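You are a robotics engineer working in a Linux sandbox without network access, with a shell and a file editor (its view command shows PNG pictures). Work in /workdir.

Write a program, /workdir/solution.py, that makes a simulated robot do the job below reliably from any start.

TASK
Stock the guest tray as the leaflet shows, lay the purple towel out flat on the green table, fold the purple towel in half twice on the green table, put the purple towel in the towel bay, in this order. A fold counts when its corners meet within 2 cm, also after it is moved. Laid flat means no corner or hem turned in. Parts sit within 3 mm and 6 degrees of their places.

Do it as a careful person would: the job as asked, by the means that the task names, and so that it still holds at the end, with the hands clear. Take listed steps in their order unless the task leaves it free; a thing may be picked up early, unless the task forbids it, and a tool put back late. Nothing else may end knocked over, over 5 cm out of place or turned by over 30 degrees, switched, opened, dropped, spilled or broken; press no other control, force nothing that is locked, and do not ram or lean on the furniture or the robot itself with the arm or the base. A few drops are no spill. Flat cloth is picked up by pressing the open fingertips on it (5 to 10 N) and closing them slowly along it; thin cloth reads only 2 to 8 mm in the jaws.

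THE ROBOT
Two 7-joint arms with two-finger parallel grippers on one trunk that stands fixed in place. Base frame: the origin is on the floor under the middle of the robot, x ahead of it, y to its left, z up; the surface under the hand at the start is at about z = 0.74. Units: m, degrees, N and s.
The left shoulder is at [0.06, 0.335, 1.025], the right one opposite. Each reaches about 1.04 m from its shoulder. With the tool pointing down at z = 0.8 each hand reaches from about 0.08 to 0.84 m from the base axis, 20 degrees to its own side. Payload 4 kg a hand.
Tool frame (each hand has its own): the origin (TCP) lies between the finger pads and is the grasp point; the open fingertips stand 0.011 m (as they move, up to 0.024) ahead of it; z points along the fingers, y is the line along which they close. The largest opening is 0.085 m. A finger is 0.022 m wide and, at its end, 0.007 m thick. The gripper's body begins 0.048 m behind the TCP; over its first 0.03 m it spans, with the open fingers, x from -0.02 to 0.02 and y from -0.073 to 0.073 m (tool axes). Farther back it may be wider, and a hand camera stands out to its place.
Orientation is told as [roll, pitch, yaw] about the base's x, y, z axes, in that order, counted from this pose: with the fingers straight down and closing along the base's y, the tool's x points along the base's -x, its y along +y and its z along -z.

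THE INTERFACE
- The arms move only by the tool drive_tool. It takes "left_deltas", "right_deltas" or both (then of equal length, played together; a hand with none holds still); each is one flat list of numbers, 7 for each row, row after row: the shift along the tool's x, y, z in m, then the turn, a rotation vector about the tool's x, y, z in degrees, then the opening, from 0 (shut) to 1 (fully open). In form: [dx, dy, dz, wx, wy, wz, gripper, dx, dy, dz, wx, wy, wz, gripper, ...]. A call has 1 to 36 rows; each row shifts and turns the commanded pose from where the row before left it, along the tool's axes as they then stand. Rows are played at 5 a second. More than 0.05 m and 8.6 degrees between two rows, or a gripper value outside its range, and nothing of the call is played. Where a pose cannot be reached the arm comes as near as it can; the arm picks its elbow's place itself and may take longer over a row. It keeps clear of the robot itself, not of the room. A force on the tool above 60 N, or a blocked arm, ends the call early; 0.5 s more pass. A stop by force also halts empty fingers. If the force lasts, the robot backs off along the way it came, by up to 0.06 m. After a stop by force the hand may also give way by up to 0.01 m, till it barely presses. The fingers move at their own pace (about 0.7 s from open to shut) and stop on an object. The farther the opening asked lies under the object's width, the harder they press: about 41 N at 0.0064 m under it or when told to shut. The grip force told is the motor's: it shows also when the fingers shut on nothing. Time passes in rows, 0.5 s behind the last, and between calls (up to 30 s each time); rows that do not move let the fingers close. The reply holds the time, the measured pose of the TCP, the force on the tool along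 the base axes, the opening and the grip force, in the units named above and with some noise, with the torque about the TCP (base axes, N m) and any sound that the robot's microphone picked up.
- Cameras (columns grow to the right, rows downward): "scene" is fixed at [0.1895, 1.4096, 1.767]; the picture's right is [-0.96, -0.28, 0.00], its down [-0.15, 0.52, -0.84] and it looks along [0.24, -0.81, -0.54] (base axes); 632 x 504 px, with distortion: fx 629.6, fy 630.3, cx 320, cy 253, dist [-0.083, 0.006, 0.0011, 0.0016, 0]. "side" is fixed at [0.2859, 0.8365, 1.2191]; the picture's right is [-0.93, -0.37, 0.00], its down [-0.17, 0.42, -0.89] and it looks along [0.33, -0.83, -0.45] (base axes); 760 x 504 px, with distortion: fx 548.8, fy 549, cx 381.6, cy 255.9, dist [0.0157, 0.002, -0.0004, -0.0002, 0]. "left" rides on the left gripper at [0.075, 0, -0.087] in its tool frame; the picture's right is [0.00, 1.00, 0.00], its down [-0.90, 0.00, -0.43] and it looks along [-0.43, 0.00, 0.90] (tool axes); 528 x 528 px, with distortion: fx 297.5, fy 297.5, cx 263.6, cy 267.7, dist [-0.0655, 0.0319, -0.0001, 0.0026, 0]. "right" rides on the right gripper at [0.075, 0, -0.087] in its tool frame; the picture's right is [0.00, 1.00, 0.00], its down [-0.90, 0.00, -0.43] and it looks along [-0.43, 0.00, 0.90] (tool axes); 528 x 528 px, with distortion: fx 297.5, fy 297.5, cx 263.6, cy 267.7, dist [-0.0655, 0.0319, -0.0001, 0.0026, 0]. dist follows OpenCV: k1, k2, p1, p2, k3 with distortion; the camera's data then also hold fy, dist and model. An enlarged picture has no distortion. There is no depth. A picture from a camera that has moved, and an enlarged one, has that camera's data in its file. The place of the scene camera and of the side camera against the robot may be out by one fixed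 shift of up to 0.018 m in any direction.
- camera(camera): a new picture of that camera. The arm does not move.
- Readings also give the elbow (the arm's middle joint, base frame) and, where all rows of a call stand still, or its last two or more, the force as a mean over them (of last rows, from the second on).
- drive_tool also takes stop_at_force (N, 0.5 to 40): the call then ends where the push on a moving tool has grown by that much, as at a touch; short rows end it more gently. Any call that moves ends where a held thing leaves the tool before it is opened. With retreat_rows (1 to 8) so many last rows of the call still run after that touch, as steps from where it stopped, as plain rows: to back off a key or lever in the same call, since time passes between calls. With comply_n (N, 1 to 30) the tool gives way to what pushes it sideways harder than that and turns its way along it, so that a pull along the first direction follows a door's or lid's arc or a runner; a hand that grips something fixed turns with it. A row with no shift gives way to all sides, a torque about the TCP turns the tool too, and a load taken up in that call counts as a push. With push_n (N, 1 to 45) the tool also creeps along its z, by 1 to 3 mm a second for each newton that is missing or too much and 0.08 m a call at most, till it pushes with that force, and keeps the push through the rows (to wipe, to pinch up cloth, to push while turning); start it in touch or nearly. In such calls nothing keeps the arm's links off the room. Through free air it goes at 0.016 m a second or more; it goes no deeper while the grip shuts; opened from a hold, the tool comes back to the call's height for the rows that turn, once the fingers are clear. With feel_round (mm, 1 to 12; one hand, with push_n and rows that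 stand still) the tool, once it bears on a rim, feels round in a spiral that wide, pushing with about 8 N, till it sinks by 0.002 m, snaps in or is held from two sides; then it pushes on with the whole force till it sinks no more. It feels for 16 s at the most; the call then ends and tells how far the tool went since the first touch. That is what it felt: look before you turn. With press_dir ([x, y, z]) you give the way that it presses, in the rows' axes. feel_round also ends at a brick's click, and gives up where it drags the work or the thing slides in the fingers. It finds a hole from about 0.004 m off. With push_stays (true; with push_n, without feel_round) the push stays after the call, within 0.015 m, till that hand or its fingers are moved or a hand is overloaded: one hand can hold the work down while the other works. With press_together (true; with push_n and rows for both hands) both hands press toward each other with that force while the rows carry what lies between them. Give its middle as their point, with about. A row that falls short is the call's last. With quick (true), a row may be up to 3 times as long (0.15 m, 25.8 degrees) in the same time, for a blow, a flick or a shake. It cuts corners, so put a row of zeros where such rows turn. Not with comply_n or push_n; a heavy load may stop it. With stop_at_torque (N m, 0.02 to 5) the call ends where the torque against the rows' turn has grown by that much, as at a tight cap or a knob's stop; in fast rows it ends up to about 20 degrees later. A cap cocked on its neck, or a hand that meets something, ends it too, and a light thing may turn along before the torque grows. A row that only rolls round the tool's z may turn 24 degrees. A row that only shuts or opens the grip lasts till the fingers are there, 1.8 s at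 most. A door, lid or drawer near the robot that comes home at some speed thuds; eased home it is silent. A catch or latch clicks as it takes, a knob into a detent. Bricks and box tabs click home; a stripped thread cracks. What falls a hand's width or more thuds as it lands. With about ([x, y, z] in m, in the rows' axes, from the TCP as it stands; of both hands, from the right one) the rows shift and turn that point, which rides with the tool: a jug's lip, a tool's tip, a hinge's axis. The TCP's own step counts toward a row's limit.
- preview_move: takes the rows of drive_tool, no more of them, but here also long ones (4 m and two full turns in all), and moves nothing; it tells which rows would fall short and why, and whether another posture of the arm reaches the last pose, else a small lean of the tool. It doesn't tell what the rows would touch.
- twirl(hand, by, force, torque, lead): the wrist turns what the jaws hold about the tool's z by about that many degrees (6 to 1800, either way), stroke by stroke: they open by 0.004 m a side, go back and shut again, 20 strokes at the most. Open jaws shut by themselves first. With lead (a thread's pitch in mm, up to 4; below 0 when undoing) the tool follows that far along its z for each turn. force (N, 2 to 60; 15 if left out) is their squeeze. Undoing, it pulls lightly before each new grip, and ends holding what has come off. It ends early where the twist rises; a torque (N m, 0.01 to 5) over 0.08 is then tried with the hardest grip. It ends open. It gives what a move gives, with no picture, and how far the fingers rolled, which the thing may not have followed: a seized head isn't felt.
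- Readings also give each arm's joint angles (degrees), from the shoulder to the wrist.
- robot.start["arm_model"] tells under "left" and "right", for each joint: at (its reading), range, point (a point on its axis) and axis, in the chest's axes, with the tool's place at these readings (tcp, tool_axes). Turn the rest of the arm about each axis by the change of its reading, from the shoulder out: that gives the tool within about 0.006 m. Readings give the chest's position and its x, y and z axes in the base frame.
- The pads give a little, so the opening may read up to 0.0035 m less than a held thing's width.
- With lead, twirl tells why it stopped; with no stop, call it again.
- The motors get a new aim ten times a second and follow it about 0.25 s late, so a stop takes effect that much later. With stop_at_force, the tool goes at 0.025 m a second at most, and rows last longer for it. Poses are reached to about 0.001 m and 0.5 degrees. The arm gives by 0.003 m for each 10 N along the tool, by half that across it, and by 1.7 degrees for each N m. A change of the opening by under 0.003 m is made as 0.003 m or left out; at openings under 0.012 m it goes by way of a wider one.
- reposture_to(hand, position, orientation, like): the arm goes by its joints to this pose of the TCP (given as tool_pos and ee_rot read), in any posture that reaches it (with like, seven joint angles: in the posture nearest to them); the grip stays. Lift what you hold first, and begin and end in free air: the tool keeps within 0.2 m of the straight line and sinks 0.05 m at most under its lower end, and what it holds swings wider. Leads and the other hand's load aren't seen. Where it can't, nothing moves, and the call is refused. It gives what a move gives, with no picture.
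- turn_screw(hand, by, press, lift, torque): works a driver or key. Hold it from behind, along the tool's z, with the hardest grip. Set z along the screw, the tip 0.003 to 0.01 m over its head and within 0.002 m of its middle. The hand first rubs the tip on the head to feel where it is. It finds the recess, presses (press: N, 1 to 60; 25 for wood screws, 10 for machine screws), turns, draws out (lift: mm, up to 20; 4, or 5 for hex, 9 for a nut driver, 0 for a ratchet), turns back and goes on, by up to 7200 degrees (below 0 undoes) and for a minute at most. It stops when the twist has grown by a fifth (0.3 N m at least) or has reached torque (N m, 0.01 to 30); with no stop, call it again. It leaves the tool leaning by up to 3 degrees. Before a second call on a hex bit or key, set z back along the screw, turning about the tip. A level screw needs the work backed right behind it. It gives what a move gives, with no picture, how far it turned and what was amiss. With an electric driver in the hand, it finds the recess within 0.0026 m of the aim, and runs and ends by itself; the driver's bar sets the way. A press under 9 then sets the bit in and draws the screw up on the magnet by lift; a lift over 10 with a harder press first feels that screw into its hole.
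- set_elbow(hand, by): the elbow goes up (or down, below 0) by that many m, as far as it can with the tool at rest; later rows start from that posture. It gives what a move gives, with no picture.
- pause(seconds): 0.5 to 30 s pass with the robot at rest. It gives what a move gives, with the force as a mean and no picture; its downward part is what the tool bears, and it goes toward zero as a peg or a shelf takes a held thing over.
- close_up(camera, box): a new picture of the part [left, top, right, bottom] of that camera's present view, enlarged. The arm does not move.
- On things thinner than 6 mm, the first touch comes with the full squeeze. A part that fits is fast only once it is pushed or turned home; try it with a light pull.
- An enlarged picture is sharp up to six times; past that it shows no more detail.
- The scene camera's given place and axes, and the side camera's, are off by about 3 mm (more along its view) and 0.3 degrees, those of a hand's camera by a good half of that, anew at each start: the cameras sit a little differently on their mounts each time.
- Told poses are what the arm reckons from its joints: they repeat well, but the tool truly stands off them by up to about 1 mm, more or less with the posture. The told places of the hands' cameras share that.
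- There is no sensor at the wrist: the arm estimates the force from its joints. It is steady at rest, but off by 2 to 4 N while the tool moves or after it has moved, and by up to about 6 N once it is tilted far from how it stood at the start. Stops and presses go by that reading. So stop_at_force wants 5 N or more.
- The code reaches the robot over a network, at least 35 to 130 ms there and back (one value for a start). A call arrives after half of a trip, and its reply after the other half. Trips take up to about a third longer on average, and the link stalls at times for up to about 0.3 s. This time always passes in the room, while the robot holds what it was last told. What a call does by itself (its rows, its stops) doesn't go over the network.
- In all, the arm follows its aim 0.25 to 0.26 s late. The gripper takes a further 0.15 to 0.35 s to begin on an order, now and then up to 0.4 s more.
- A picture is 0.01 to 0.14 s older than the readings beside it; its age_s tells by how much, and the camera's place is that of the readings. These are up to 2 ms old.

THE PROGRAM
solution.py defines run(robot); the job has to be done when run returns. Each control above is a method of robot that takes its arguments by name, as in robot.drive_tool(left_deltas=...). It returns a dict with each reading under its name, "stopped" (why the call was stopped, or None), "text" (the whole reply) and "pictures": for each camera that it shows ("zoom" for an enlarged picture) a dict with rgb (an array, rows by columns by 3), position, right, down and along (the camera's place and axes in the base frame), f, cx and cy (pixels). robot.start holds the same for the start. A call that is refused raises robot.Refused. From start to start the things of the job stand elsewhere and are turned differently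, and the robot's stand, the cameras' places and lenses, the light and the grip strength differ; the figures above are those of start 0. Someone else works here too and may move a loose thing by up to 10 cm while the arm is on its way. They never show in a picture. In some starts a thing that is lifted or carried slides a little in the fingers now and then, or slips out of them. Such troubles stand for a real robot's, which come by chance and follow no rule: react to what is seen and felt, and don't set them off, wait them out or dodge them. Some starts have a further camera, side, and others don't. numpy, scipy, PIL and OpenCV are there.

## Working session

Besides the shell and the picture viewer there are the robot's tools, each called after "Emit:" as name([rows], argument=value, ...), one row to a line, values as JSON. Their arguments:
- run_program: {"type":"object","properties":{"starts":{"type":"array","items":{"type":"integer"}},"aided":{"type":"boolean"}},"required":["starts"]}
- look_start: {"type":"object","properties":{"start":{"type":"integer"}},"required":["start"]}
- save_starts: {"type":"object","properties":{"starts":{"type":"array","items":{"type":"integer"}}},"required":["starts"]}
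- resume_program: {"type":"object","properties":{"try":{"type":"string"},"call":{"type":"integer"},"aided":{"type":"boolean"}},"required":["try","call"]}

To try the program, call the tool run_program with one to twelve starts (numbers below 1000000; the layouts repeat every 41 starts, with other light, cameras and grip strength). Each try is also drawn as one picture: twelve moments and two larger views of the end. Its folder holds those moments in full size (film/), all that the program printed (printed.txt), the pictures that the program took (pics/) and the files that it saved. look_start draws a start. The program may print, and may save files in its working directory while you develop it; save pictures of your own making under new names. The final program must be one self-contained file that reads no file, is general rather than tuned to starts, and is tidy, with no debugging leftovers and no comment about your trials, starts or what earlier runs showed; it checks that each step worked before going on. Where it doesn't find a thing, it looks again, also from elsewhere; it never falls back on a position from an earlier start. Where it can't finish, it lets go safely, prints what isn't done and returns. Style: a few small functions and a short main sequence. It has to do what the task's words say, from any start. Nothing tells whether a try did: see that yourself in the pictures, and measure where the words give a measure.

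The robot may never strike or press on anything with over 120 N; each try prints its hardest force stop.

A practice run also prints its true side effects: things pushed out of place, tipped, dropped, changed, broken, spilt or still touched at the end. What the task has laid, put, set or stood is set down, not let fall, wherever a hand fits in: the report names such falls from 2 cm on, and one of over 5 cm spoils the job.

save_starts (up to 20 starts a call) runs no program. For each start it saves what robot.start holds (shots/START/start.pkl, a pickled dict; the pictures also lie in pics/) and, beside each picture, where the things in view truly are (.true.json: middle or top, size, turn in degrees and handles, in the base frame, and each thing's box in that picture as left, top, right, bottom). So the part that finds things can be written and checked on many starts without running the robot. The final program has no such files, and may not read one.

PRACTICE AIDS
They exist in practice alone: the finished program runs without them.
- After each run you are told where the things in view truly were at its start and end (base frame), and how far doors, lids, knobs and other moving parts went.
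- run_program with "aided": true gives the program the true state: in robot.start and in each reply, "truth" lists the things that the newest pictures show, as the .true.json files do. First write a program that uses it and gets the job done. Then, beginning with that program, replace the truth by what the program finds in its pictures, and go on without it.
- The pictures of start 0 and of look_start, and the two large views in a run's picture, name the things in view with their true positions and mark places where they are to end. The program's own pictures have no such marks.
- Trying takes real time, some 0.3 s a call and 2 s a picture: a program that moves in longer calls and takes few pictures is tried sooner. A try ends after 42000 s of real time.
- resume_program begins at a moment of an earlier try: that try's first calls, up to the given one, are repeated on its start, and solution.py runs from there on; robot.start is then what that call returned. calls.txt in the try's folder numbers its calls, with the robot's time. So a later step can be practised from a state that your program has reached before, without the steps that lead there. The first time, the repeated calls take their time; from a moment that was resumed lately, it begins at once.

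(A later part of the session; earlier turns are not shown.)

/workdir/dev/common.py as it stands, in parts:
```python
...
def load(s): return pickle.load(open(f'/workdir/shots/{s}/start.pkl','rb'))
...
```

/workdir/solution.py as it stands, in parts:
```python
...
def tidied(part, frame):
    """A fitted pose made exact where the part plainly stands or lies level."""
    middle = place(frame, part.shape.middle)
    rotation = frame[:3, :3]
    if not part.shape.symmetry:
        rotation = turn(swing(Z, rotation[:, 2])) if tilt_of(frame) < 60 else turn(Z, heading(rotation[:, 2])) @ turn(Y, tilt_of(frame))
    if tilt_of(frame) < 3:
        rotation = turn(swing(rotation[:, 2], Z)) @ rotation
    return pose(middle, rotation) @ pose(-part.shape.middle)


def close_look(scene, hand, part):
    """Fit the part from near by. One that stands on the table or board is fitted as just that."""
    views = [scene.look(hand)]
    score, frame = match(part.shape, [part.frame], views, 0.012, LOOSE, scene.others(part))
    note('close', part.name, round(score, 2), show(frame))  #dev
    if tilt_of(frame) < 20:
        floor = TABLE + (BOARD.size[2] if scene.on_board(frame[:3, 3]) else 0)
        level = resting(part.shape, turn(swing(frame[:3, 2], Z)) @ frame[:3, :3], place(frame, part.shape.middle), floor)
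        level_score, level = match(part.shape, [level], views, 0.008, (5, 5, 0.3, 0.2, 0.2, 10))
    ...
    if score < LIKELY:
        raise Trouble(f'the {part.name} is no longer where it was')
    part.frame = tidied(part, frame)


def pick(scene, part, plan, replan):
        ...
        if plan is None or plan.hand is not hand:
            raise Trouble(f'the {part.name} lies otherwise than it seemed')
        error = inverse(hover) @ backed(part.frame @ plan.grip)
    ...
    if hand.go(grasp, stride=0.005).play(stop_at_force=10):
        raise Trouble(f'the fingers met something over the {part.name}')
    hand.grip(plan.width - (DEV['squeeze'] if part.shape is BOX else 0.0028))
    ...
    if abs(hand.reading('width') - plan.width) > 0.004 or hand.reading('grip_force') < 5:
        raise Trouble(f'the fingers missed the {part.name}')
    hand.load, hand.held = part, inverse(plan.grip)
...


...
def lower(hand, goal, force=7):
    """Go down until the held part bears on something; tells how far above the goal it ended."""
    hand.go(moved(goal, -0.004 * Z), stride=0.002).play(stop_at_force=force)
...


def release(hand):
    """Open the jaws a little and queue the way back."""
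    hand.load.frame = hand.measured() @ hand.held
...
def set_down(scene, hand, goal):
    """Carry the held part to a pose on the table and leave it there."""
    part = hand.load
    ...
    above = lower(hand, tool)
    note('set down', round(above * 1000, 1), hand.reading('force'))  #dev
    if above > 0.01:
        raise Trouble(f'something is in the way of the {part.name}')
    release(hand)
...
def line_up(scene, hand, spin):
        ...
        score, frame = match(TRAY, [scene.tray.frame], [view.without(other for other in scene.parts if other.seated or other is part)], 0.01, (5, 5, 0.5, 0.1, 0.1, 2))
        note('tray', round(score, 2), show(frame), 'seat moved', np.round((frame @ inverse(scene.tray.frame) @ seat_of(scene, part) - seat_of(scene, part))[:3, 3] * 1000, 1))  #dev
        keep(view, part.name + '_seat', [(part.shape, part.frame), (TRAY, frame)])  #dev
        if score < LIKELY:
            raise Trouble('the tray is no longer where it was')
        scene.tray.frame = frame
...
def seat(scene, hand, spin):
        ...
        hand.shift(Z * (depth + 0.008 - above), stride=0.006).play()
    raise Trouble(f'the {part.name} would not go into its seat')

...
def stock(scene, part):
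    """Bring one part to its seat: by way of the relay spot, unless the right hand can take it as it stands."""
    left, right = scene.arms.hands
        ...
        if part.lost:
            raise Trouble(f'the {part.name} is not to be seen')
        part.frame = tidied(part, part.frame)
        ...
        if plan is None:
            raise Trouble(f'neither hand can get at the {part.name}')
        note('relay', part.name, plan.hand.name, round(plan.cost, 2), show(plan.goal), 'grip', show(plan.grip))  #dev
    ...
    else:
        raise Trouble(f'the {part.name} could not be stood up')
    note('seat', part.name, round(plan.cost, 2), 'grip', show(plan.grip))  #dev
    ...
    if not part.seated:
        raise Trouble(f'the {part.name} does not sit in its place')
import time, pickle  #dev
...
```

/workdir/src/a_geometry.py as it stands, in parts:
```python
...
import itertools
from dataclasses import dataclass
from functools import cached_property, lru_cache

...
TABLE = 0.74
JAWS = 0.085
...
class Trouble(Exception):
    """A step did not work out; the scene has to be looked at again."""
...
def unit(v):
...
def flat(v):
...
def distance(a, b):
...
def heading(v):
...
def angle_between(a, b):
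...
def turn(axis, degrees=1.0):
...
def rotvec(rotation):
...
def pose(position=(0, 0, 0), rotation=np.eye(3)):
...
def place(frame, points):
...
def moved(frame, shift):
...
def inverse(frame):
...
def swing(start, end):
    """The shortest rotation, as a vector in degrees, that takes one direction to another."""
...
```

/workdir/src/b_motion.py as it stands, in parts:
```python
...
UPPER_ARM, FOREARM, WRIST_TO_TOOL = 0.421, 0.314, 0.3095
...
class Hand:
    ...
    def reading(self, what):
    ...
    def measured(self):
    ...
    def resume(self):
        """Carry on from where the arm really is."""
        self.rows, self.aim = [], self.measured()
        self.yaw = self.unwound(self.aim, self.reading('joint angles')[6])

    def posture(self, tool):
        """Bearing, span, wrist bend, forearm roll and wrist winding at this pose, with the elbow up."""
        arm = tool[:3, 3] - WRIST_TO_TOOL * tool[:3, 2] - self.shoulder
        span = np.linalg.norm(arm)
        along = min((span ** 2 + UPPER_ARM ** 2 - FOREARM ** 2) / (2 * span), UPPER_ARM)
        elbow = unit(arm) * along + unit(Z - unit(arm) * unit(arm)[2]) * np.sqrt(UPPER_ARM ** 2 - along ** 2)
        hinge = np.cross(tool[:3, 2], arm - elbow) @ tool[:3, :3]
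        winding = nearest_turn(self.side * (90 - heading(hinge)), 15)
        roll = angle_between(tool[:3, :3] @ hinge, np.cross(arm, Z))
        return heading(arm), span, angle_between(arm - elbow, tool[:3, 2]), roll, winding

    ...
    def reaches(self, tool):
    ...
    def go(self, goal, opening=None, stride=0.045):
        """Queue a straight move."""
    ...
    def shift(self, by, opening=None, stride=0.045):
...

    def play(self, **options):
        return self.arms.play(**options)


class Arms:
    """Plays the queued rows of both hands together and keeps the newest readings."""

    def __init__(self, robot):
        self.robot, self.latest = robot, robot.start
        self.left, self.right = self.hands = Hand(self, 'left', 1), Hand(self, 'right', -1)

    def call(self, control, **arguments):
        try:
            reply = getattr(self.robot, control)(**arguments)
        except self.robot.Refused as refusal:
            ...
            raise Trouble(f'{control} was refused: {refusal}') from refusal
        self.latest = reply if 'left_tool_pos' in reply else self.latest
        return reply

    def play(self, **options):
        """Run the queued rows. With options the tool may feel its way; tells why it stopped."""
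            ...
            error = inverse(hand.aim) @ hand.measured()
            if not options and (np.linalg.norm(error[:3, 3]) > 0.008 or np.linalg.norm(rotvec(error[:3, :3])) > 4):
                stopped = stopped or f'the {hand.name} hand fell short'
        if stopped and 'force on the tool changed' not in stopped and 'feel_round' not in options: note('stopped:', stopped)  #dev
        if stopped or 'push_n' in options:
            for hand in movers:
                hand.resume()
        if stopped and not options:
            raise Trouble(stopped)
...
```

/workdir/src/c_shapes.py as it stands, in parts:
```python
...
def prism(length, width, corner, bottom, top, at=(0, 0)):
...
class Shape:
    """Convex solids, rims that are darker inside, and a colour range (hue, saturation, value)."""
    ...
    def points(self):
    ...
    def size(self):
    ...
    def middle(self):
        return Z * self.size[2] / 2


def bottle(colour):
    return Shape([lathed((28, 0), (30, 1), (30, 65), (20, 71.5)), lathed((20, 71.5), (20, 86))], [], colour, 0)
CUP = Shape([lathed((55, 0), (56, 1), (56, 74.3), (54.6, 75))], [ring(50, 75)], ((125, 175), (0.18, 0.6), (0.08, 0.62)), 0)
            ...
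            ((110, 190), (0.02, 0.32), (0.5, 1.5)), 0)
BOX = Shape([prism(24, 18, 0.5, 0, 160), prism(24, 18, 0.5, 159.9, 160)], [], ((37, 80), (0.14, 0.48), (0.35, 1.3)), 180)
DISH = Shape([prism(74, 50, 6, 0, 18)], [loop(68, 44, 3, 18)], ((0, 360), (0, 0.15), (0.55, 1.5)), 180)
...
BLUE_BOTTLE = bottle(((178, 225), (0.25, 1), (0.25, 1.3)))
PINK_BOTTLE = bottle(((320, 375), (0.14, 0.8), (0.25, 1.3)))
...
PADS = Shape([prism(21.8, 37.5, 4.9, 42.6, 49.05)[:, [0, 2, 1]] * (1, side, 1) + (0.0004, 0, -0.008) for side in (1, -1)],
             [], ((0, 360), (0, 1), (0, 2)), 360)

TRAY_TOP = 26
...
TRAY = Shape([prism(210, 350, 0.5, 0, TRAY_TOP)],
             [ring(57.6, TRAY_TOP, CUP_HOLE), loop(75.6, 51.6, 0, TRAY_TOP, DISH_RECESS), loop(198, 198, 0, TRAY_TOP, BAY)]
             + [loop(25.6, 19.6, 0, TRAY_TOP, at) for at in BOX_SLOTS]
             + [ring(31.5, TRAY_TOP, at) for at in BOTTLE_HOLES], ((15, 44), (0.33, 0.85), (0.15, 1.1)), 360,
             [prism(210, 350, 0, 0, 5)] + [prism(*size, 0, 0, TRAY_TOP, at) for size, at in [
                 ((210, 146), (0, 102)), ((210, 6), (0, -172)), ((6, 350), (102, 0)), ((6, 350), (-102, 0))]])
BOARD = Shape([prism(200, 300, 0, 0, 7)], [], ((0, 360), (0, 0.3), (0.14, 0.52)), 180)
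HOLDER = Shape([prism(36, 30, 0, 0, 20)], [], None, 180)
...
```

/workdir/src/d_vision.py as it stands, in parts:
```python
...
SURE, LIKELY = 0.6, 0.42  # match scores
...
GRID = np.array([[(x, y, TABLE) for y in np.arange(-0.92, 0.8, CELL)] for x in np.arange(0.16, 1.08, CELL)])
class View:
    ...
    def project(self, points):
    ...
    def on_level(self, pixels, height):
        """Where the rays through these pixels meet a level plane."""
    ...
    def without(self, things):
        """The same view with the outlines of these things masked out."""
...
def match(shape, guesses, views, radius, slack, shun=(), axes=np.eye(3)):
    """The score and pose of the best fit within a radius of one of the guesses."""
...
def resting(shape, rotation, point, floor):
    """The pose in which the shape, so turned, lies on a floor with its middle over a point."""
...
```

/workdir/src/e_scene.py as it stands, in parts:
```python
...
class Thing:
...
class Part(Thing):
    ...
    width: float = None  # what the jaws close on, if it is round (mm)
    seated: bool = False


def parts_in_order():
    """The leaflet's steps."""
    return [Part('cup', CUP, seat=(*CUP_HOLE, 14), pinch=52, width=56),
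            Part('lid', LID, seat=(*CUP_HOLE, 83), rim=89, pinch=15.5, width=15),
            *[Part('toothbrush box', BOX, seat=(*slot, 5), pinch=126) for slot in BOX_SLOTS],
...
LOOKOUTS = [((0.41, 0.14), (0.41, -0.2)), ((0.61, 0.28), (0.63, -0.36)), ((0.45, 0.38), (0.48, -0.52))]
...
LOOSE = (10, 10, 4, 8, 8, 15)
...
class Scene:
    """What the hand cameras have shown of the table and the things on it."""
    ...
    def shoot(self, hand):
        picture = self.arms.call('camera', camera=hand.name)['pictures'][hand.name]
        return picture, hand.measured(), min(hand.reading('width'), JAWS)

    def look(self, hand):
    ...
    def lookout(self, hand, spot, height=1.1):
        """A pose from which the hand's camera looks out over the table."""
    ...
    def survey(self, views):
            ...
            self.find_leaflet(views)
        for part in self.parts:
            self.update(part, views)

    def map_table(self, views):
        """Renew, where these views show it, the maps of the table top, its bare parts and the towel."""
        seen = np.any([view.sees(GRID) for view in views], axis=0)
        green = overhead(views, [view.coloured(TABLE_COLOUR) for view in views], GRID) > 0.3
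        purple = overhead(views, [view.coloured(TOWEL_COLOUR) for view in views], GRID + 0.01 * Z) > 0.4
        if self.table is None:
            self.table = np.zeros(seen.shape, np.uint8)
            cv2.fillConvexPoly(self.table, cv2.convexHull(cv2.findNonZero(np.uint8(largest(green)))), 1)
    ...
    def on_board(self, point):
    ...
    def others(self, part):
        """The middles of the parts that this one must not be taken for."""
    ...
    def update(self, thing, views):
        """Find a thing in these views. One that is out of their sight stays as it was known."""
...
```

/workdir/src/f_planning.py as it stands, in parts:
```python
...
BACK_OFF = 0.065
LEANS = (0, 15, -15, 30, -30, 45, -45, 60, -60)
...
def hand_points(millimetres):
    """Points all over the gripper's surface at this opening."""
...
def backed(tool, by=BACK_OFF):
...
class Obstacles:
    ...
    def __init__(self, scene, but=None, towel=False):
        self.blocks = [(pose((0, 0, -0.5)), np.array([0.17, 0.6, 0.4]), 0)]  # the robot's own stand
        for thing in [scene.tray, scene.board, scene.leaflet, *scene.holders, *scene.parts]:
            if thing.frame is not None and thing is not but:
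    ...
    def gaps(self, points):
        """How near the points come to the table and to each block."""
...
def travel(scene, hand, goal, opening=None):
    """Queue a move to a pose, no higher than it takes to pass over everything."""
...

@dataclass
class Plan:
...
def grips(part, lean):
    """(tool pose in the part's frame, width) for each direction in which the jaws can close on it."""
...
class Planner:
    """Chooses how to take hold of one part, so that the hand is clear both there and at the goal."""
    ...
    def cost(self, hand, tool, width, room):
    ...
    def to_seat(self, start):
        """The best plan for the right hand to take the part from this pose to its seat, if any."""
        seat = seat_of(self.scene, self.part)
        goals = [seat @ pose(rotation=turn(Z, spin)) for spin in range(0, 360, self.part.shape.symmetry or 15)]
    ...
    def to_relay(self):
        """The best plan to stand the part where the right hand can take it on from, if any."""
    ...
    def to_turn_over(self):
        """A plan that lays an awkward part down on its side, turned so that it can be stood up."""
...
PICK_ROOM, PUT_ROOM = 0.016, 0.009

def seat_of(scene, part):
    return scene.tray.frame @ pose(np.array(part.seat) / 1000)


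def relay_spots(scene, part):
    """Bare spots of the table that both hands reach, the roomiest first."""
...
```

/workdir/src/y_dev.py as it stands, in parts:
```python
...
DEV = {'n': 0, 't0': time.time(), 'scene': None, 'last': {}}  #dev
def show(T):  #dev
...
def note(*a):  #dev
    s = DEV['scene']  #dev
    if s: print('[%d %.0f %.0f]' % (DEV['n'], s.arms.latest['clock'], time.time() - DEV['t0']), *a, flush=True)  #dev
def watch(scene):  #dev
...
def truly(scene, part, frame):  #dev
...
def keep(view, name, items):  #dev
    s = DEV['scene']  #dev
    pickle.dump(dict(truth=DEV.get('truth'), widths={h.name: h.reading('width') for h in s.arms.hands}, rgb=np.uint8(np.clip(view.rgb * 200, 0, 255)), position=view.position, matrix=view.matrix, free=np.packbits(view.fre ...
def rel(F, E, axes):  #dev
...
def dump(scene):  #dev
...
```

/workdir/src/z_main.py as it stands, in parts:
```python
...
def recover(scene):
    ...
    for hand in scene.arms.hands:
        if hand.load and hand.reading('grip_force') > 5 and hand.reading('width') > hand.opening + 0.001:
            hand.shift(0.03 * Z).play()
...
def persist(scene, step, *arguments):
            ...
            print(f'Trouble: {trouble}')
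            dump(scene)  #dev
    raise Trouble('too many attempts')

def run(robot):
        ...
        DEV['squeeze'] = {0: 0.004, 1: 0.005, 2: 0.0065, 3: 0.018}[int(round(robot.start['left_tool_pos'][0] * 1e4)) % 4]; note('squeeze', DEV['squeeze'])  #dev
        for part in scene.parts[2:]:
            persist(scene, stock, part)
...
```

```bash
cd /workdir && python3 - <<'EOF'
def sub(p,a,b,n=1):
    s=open(p).read(); assert a in s,(p,a); open(p,'w').write(s.replace(a,b) if n==0 else s.replace(a,b,n))
sub('src/a_geometry.py','from dataclasses import dataclass\n','from contextlib import suppress\nfrom dataclasses import dataclass, replace\n')
sub('src/c_shapes.py','''BOX = Shape([prism(24, 18, 0.5, 0, 160), prism(24, 18, 0.5, 159.9, 160)], [], ((37, 80), (0.14, 0.48), (0.35, 1.3)), 180)''',
'''BOX = Shape([np.vstack([prism(24, 18, 1, 0.7, 159.3), prism(22.6, 16.6, 0.5, 0, 160)]), prism(23.4, 17.4, 0.5, 159.6, 159.7)], [],
            ((37, 85), (0.14, 0.52), (0.23, 1.3)), 180)''')
sub('src/c_shapes.py','''        return Z * self.size[2] / 2

''','''        return Z * (self.points[:, 2].min() + self.size[2] / 2)

    def bare(self, above=0):
        """The same shape in any colour, and only as much of it as stands above a height."""
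        return replace(self, solids=[np.maximum(solid, (-1, -1, above)) for solid in self.solids], colour=ANY_COLOUR)

''')
sub('src/c_shapes.py','''def bottle(colour):''','''ANY_COLOUR = ((0, 360), (0, 1), (0, 9))


def bottle(colour):''')
sub('src/c_shapes.py','[], ((0, 360), (0, 1), (0, 2)), 360)','[], ANY_COLOUR, 360)')
# motion
sub('src/b_motion.py','''    def posture(self, tool):
        """Bearing, span, wrist bend, forearm roll and wrist winding at this pose, with the elbow up."""
        arm = tool[:3, 3] - WRIST_TO_TOOL * tool[:3, 2] - self.shoulder
        span = np.linalg.norm(arm)
        along = min((span ** 2 + UPPER_ARM ** 2 - FOREARM ** 2) / (2 * span), UPPER_ARM)
        elbow = unit(arm) * along + unit(Z - unit(arm) * unit(arm)[2]) * np.sqrt(UPPER_ARM ** 2 - along ** 2)
        hinge''','''    def wrist_and_elbow(self, tool):
        """Where they are from the shoulder at this pose, with the elbow up."""
        arm = tool[:3, 3] - WRIST_TO_TOOL * tool[:3, 2] - self.shoulder
        along = min((arm @ arm + UPPER_ARM ** 2 - FOREARM ** 2) / (2 * np.linalg.norm(arm)), UPPER_ARM)
        return arm, unit(arm) * along + unit(Z - unit(arm) * unit(arm)[2]) * np.sqrt(UPPER_ARM ** 2 - along ** 2)

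    def posture(self, tool):
        """Bearing, span, wrist bend, forearm roll and wrist winding at this pose, with the elbow up."""
        arm, elbow = self.wrist_and_elbow(tool)
        hinge''')
sub('src/b_motion.py','return heading(arm), span, angle_between','return heading(arm), np.linalg.norm(arm), angle_between')
sub('src/b_motion.py','''    def play(self, **options):
        return self.arms.play(**options)
''','''    def play(self, **options):
        return self.arms.play(**options)

    def arrive(self):
        """Run the queued rows, and raise the elbow again if it has sunk on the way."""
        self.play()
        sunk = self.shoulder[2] + self.wrist_and_elbow(self.aim)[1][2] - self.reading('elbow')[2]
        if sunk > 0.035:
            note('elbow', self.name, round(sunk, 3), self.reading('joint angles'))  #dev
            with suppress(Trouble):
                self.arms.call('set_elbow', hand=self.name, by=float(sunk))
            self.resume()
            note('   ->', self.reading('joint angles'))  #dev
''')
sub('src/b_motion.py','''            if not options and (np.linalg.norm(error[:3, 3]) > 0.008 or np.linalg.norm(rotvec(error[:3, :3])) > 4):
                stopped = stopped or f'the {hand.name} hand fell short'
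''','''            if not options and (np.linalg.norm(error[:3, 3]) > 0.012 or np.linalg.norm(rotvec(error[:3, :3])) > 5):
                stopped = stopped or f'the {hand.name} hand fell short'
            hand.resume()
''')
sub('src/b_motion.py','''        if stopped or 'push_n' in options:
            for hand in movers:
                hand.resume()
''','')
sub('src/b_motion.py',"note('stopped:', stopped)  #dev","note('stopped:', stopped, [l for l in self.latest['text'].split('\\n') if 'reach' in l])  #dev")
sub('src/b_motion.py','''        self.latest = reply if 'left_tool_pos' in reply else self.latest
        return reply
''','''        self.latest = reply if 'left_tool_pos' in reply else self.latest
        return reply
''')
sub('src/e_scene.py','''        picture = self.arms.call('camera', camera=hand.name)['pictures'][hand.name]
        return picture, hand.measured(),''','''        picture = self.arms.call('camera', camera=hand.name)['pictures'][hand.name]
        hand.resume()
        return picture, hand.aim,''')
sub('src/e_scene.py','''    seated: bool = False
''','''    seated: bool = False

    @property
    def depth(self):
        """How far it goes into its seat."""
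        return (self.rim - self.seat[2]) / 1000
''')
sub('src/e_scene.py','''        for part in self.parts:
            self.update(part, views)

''','''        for part in self.parts:
            if part.seated:
                part.frame = pose(self.seat(part)[:3, 3], part.frame[:3, :3])
            else:
                self.update(part, views)

    def seat(self, part):
        return self.tray.frame @ pose(np.array(part.seat) / 1000)

''')
sub('src/f_planning.py','''def seat_of(scene, part):
    return scene.tray.frame @ pose(np.array(part.seat) / 1000)


''','')
sub('src/f_planning.py','seat_of(self.scene, self.part)','self.scene.seat(self.part)')
sub('src/y_dev.py',"if s: print('[%d %.0f %.0f]' % (DEV['n'], s.arms.latest['clock'], time.time() - DEV['t0']), *a, flush=True)","if s: print('[%d %.0f %.0f]' % (DEV['n'], s.arms.latest['clock'], time.time() - DEV['t0']), *a, file=open('log.txt', 'a'), flush=True)")
sub('src/z_main.py',"            dump(scene)  #dev\n","            note('Trouble:', trouble); dump(scene)  #dev\n")
s=open('src/z_main.py').read()
import re
s=re.sub(r"        DEV\['squeeze'\].*\n","",s).replace('scene.parts[2:]','scene.parts')
open('src/z_main.py','w').write(s)
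s=open('src/y_dev.py').read()
s=s.replace("items=[([k for k, v in globals().items() if v is a][0], b) for a, b in items]","items=[([k for k, v in globals().items() if v is a][0], b) for a, b in items], held={h.name: h.held for h in s.arms.hands}")
open('src/y_dev.py','w').write(s)
EOF
cat > src/g_parts.py <<'EOF'

# ---------------------------------------------------------------- stocking the tray

NUDGES = np.array([(0, 0, 0), (0, 0, 0), (1, 0, 0), (-1, 0, 0), (0, 1, 0), (0, -1, 0)]) * 0.0009


def tilt_of(frame):
    return angle_between(frame[:3, 2], Z)


def tidied(part, frame):
    """A fitted pose made exact where the part plainly stands or lies level."""
    middle = place(frame, part.shape.middle)
    rotation = frame[:3, :3]
    if not part.shape.symmetry:
        rotation = turn(swing(Z, rotation[:, 2])) if tilt_of(frame) < 60 else turn(Z, heading(rotation[:, 2])) @ turn(Y, tilt_of(frame))
    if tilt_of(frame) < 3:
        rotation = turn(swing(rotation[:, 2], Z)) @ rotation
    return pose(middle, rotation) @ pose(-part.shape.middle)


def close_look(scene, hand, part):
    """Fit the part from near by. One that stands on the table or board is fitted as just that."""
    views, shape = [scene.look(hand)], part.shape.bare()
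    score, frame = match(shape, [part.frame], views, 0.012, LOOSE, scene.others(part))
    note('close', part.name, round(score, 2), show(frame))  #dev
    if tilt_of(frame) < 20:
        floor = TABLE + (BOARD.size[2] if scene.on_board(frame[:3, 3]) else 0)
        level = resting(shape, turn(swing(frame[:3, 2], Z)) @ frame[:3, :3], place(frame, shape.middle), floor)
        level_score, level = match(shape, [level], views, 0.008, (5, 5, 0.1, 0.1, 0.1, 10))
        note('  level', round(level_score, 2), show(level), truly(scene, part, level))  #dev
        score, frame = (level_score, level) if level_score > score - 0.06 else (score, frame)
    keep(views[0], part.name + '_close', [(part.shape, frame)])  #dev
    if score < 0.5:
        raise Trouble(f'the {part.name} is no longer where it was')
    part.frame = tidied(part, frame)


def pick(scene, part, plan, replan):
    """Hover over the part, look again, take hold of it and queue the lift."""
    hand = plan.hand
    for _ in range(3):
        hover = backed(part.frame @ plan.grip)
        travel(scene, hand, hover, min(plan.width + PICK_ROOM, JAWS)).arrive()
        close_look(scene, hand, part)
        if not np.isfinite(Planner(scene, part).cost(hand, part.frame @ plan.grip, plan.width, PICK_ROOM)):
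            plan = replan()
        if plan is None or plan.hand is not hand:
            raise Trouble(f'the {part.name} lies otherwise than it seemed')
        error = inverse(hover) @ backed(part.frame @ plan.grip)
        if np.linalg.norm(error[:3, 3]) < 0.03 and np.linalg.norm(rotvec(error[:3, :3])) < 25:
            break
    grasp = part.frame @ plan.grip
    hand.go(backed(grasp, BACK_OFF - 0.015), min(plan.width + PICK_ROOM, JAWS), 0.015).play()
    if hand.go(grasp, stride=0.005).play(stop_at_force=10):
        raise Trouble(f'the fingers met something over the {part.name}')
    hand.go(grasp).grip(plan.width - (0.0045 if part.shape is BOX else 0.0028))
    note('grip', part.name, plan.width, hand.reading('width'), hand.reading('grip_force'), rel(hand.measured(), grasp, grasp[:3, :3]), hand.reading('joint angles'))  #dev
    if abs(hand.reading('width') - plan.width) > 0.004 or hand.reading('grip_force') < 5:
        raise Trouble(f'the fingers missed the {part.name}')
    error = inverse(hand.aim) @ grasp  # the jaws make up for the rest of the arm's error
    hand.load, hand.held = part, pose(error[:3, 3] * (1, 0, 1), turn(Y, rotvec(error[:3, :3])[1])) @ inverse(plan.grip)
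    part.seated = False
    hand.shift(0.024 * (part.frame[:3, 2] if tilt_of(part.frame) < 20 else Z), stride=0.012)
    return plan


def look_in_hand(hand, view):
    """Find how the held part sits in the jaws: at the height where it was, unless it has clearly slid."""
    tool, shape = hand.aim, hand.load.shape.bare()
    axes, expected = tool[:3, :3], tool @ hand.held
    score, frame = match(shape, [expected], [view], 0.002, (2, 0.6, 0.05, 0.4, 0.4, 0.3), axes=axes)
    slid = [moved(tool @ pose(rotation=turn(Y, angle)) @ hand.held, -Z * drop)
            for angle in range(-15, 16, 5) for drop in (0, 0.004, 0.008, 0.012)]
    slid_score, slid_frame = match(shape, slid, [view], 0.006, (4, 0.6, 3, 0.5, 4, 0.5), axes=axes)
    note('in hand', hand.load.name, round(score, 2), rel(frame, expected, axes), '| slid', round(slid_score, 2), rel(slid_frame, expected, axes))  #dev
    note('   exp', truly(None, hand.load, expected), 'fit', truly(None, hand.load, frame)[9:27], 'slid', truly(None, hand.load, slid_frame)[9:27])  #dev
    if slid_score > score + 0.08 + 0.008 * angle_between(slid_frame[:3, 2], frame[:3, 2]):
        note('SLID')  #dev
        score, frame = slid_score, slid_frame
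    if score > 0.35:
        hand.held = inverse(tool) @ frame
    hand.load.frame = tool @ hand.held


def lower(hand, goal, force=7):
    """Go down until the held part bears on something; tells how far above the goal it ended."""
    hand.go(moved(goal, -0.008 * Z), stride=0.002).play(stop_at_force=force)
    return hand.aim[2, 3] - goal[2, 3]


def release(hand):
    """Open the jaws a little and queue the way back."""
    hand.load.frame = hand.aim @ hand.held
    hand.load = None
    hand.grip(hand.reading('width') + PUT_ROOM)
    hand.go(backed(hand.aim), stride=0.022)


def set_down(scene, hand, goal):
    """Carry the held part to a pose on the table and leave it there."""
    part = hand.load
    travel(scene, hand, moved(goal @ inverse(hand.held), 0.022 * Z)).play()
    view = scene.look(hand)
    keep(view, part.name + '_relay', [(part.shape, hand.aim @ hand.held)])  #dev
    look_in_hand(hand, view)
    tool = goal @ inverse(hand.held)
    hand.go(moved(tool, 0.008 * Z), stride=0.007).play()
    above = lower(hand, tool)
    note('set down', round(above * 1000, 1), hand.reading('force'))  #dev
    if above > 0.01:
        raise Trouble(f'something is in the way of the {part.name}')
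    release(hand)
    part.frame = goal


def sight_seat(scene, hand):
    """Fit the held part and the tray in one picture, so that they share the camera's errors."""
    view, part = scene.look(hand), hand.load
    look_in_hand(hand, view)
    rest = view.without(other for other in scene.parts if other.seated or other is part)
    score, frame = match(TRAY, [scene.tray.frame], [rest], 0.01, (5, 5, 0.5, 0.1, 0.1, 2))
    keep(view, part.name + '_seat', [(part.shape, part.frame), (TRAY, frame)])  #dev
    if score < LIKELY:
        raise Trouble('the tray is no longer where it was')
    hole = np.array([*part.seat[:2], TRAY_TOP]) / 1000
    seen = view.on_level(view.project(place(frame, hole)), TABLE + hole[2])
    old = scene.seat(part)  #dev
    scene.tray.frame = pose(seen, turn(Z, heading(frame[:3, 0]))) @ pose(-hole)
    note('tray', round(score, 2), show(frame), 'seat moved', rel(scene.seat(part), old, hand.aim[:3, :3]), 'part off', rel(part.frame, scene.seat(part), hand.aim[:3, :3])[:18])  #dev


def seat(scene, hand, spin):
    """Lower the held part into its seat in small steps; where it catches on the rim, look and try again."""
    part = hand.load

    def over(height, nudge=(0, 0, 0)):
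        foot = moved(scene.seat(part) @ spin, Z * (part.depth + height) + flat(hand.aim[:3, :3] @ nudge))
        return foot @ inverse(hand.held)

    travel(scene, hand, over(0.018)).arrive()
    sight_seat(scene, hand)
    for nudge in NUDGES:
        hand.go(over(0.008), stride=0.006).play()
        sight_seat(scene, hand)
        for height in (0.005, 0.003):
            hand.go(over(height, nudge)).play()
            note('   step', rel(hand.aim @ hand.held, over(height, nudge) @ hand.held, hand.aim[:3, :3]))  #dev
        home = over(-part.depth, nudge)
        above = lower(hand.go(over(0.0015, nudge)), home)
        note('lowered', part.name, round(above * 1000, 1), rel(hand.aim @ hand.held, home @ hand.held, hand.aim[:3, :3]), hand.reading('force'), hand.reading('joint angles'))  #dev
        if 0.0015 < above < 0.7 * part.depth:
            above = lower(hand, home, 11)
            note('  again', round(above * 1000, 1))  #dev
        if above < 0.45 * part.depth:
            if part.shape in (BOX, BLUE_BOTTLE, PINK_BOTTLE, CUP): keep(scene.look(hand), part.name + '_home', [(part.shape, hand.aim @ hand.held), (TRAY, scene.tray.frame)])  #dev
            return release(hand)
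        keep(scene.look(hand), part.name + '_rim', [(part.shape, hand.aim @ hand.held), (TRAY, scene.tray.frame)])  #dev
        if above > 0.7 * part.depth:
            hand.held = inverse(hand.aim) @ moved(hand.aim @ hand.held, Z * (part.depth - above))
        hand.shift(Z * max(0.004, part.depth - above), stride=0.004)
    raise Trouble(f'the {part.name} would not go into its seat')


def check_seated(scene, view, part):
    """Note whether the view shows the part in its seat, and not perched on the rim."""
    home = pose(scene.seat(part)[:3, 3], part.frame[:3, :3])
    shape, slack = part.shape.bare(above=part.depth), (2, 2, 0.3, 1, 1, 3)
    score, frame = match(shape, [home], [view], 0.004, slack)
    perched = match(shape, [moved(home, Z * part.depth)], [view], 0.008, slack)[0]
    note('check', part.name, round(score, 2), 'perched', round(perched, 2), rel(frame, home, np.eye(3)), truly(scene, part, frame))  #dev
    keep(view, part.name + '_check', [(part.shape, frame)])  #dev
    part.seated = score > max(LIKELY, perched - 0.05) and distance(place(frame, shape.middle), place(home, shape.middle)) < 0.005
    part.frame = home if part.seated else part.frame


def park(scene, hand):
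    travel(scene, hand, scene.lookout(hand, LOOKOUTS[-1][hand.side < 0]), JAWS).arrive()


def stock(scene, part):
    """Bring one part to its seat: by way of the relay spot, unless the right hand can take it as it stands."""
    left, right = scene.arms.hands
    scene.update(part, [scene.look(left)])
    for _ in range(4):
        if part.lost:
            raise Trouble(f'the {part.name} is not to be seen')
        part.frame = tidied(part, part.frame)
        planner = Planner(scene, part)
        plan = planner.to_seat(part.frame) if tilt_of(part.frame) < 1 and part.frame[1, 3] < 0.12 else None
        if plan:
            break
        plan = planner.to_relay() or planner.to_turn_over()
        if plan is None:
            raise Trouble(f'neither hand can get at the {part.name}')
        note('relay', part.name, plan.hand.name, round(plan.cost, 2), show(plan.goal), 'grip', show(plan.grip))  #dev
        if plan.hand is left and min(plan.goal[1, 3], part.frame[1, 3]) - right.aim[1, 3] < 0.33:
            park(scene, right)
        plan = pick(scene, part, plan, lambda: Planner(scene, part).to_relay())
        set_down(scene, plan.hand, plan.goal)
        if plan.hand is left:
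            park(scene, left)
    else:
        raise Trouble(f'the {part.name} could not be stood up')
    note('seat', part.name, round(plan.cost, 2), 'grip', show(plan.grip))  #dev
    plan = pick(scene, part, plan, lambda: Planner(scene, part).to_seat(part.frame))
    seat(scene, right, pose(rotation=scene.seat(part)[:3, :3].T @ plan.goal[:3, :3]))
    right.play()
    check_seated(scene, scene.look(right), part)
    if not part.seated:
        raise Trouble(f'the {part.name} does not sit in its place')
EOF
sed -i 's/^@dataclass$/@dataclass(eq=False)/' src/c_shapes.py
cat >> dev/lib.py <<'EOF'
class FakeRobot:
    class Refused(Exception): pass
def loadscene(f):
    d=pickle.load(open(f,'rb')); r=FakeRobot(); r.start=d['latest']; sc=Scene(Arms(r))
    for t,(n,F,lost,seated) in zip([sc.tray,sc.board,sc.leaflet,*sc.parts],d['things']):
        t.frame,t.lost=F,lost
        if seated is not None: t.seated=seated
    sc.holders=[Thing('holder',HOLDER,F) for F in d['holders']]
    N=GRID.shape[0]*GRID.shape[1]; sc.table,sc.bare,sc.towel=[np.unpackbits(m)[:N].reshape(GRID.shape[:2])>0 for m in d['maps']]; sc.table=np.uint8(sc.table)
    sc.mounts={h:d['mounts'][h.name] for h in sc.arms.hands}; sc.balances={h:d['balances'][h.name] for h in sc.arms.hands}
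    return sc
EOF
./build.sh; ls runs/015_start3/s*.pkl runs/015_start4/s*.pkl; cat > dev/t14.py <<'EOF'
exec(open('/workdir/dev/lib.py').read())
sc=loadscene(sys.argv[1]); part=sc.parts[int(sys.argv[2])]; print(show(part.frame)); part.frame=tidied(part,part.frame)
P=Planner(sc,part); t=time.time()
print([np.round(s,3) for s in relay_spots(sc,part)])
for h in sc.arms.hands:
    for lean in LEANS:
        for grip,w in grips(part,lean):
            pk=part.frame@grip
            if abs(pk[2,1])<0.4 and pk[2,2]<0:
                pts=place(pk,hand_points(round(1000*(w+PICK_ROOM))))
                print(h.name,lean,w,np.round(pk[:3,3],3),np.round(pk[:3,2],2),np.round(pk[2,0],2),h.reaches(pk),np.round(h.posture(pk),2),np.round(P.obstacles.gaps(pts)*1000,1),P.cost(h,pk,w,PICK_ROOM))
p=P.to_relay(); print(p and (p.hand.name,p.cost,show(p.goal),show(p.grip)),time.time()-t)
EOF
python3 dev/t14.py runs/015_start3/s101.pkl 2
```

```text
1289 solution.py
runs/015_start3/s011.pkl
runs/015_start3/s047.pkl
runs/015_start3/s073.pkl
runs/015_start3/s087.pkl
runs/015_start3/s101.pkl
runs/015_start4/s011.pkl
runs/015_start4/s060.pkl
runs/015_start4/s075.pkl
runs/015_start4/s089.pkl
runs/015_start4/s103.pkl
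[ 329.19 -124.55  752.67] yaw 58.18 tilt 85.27
[array([ 0.324, -0.048,  0.74 ]), array([0.576, 0.032, 0.74 ]), array([0.512, 0.044, 0.74 ])]
None 0.11315512657165527
```

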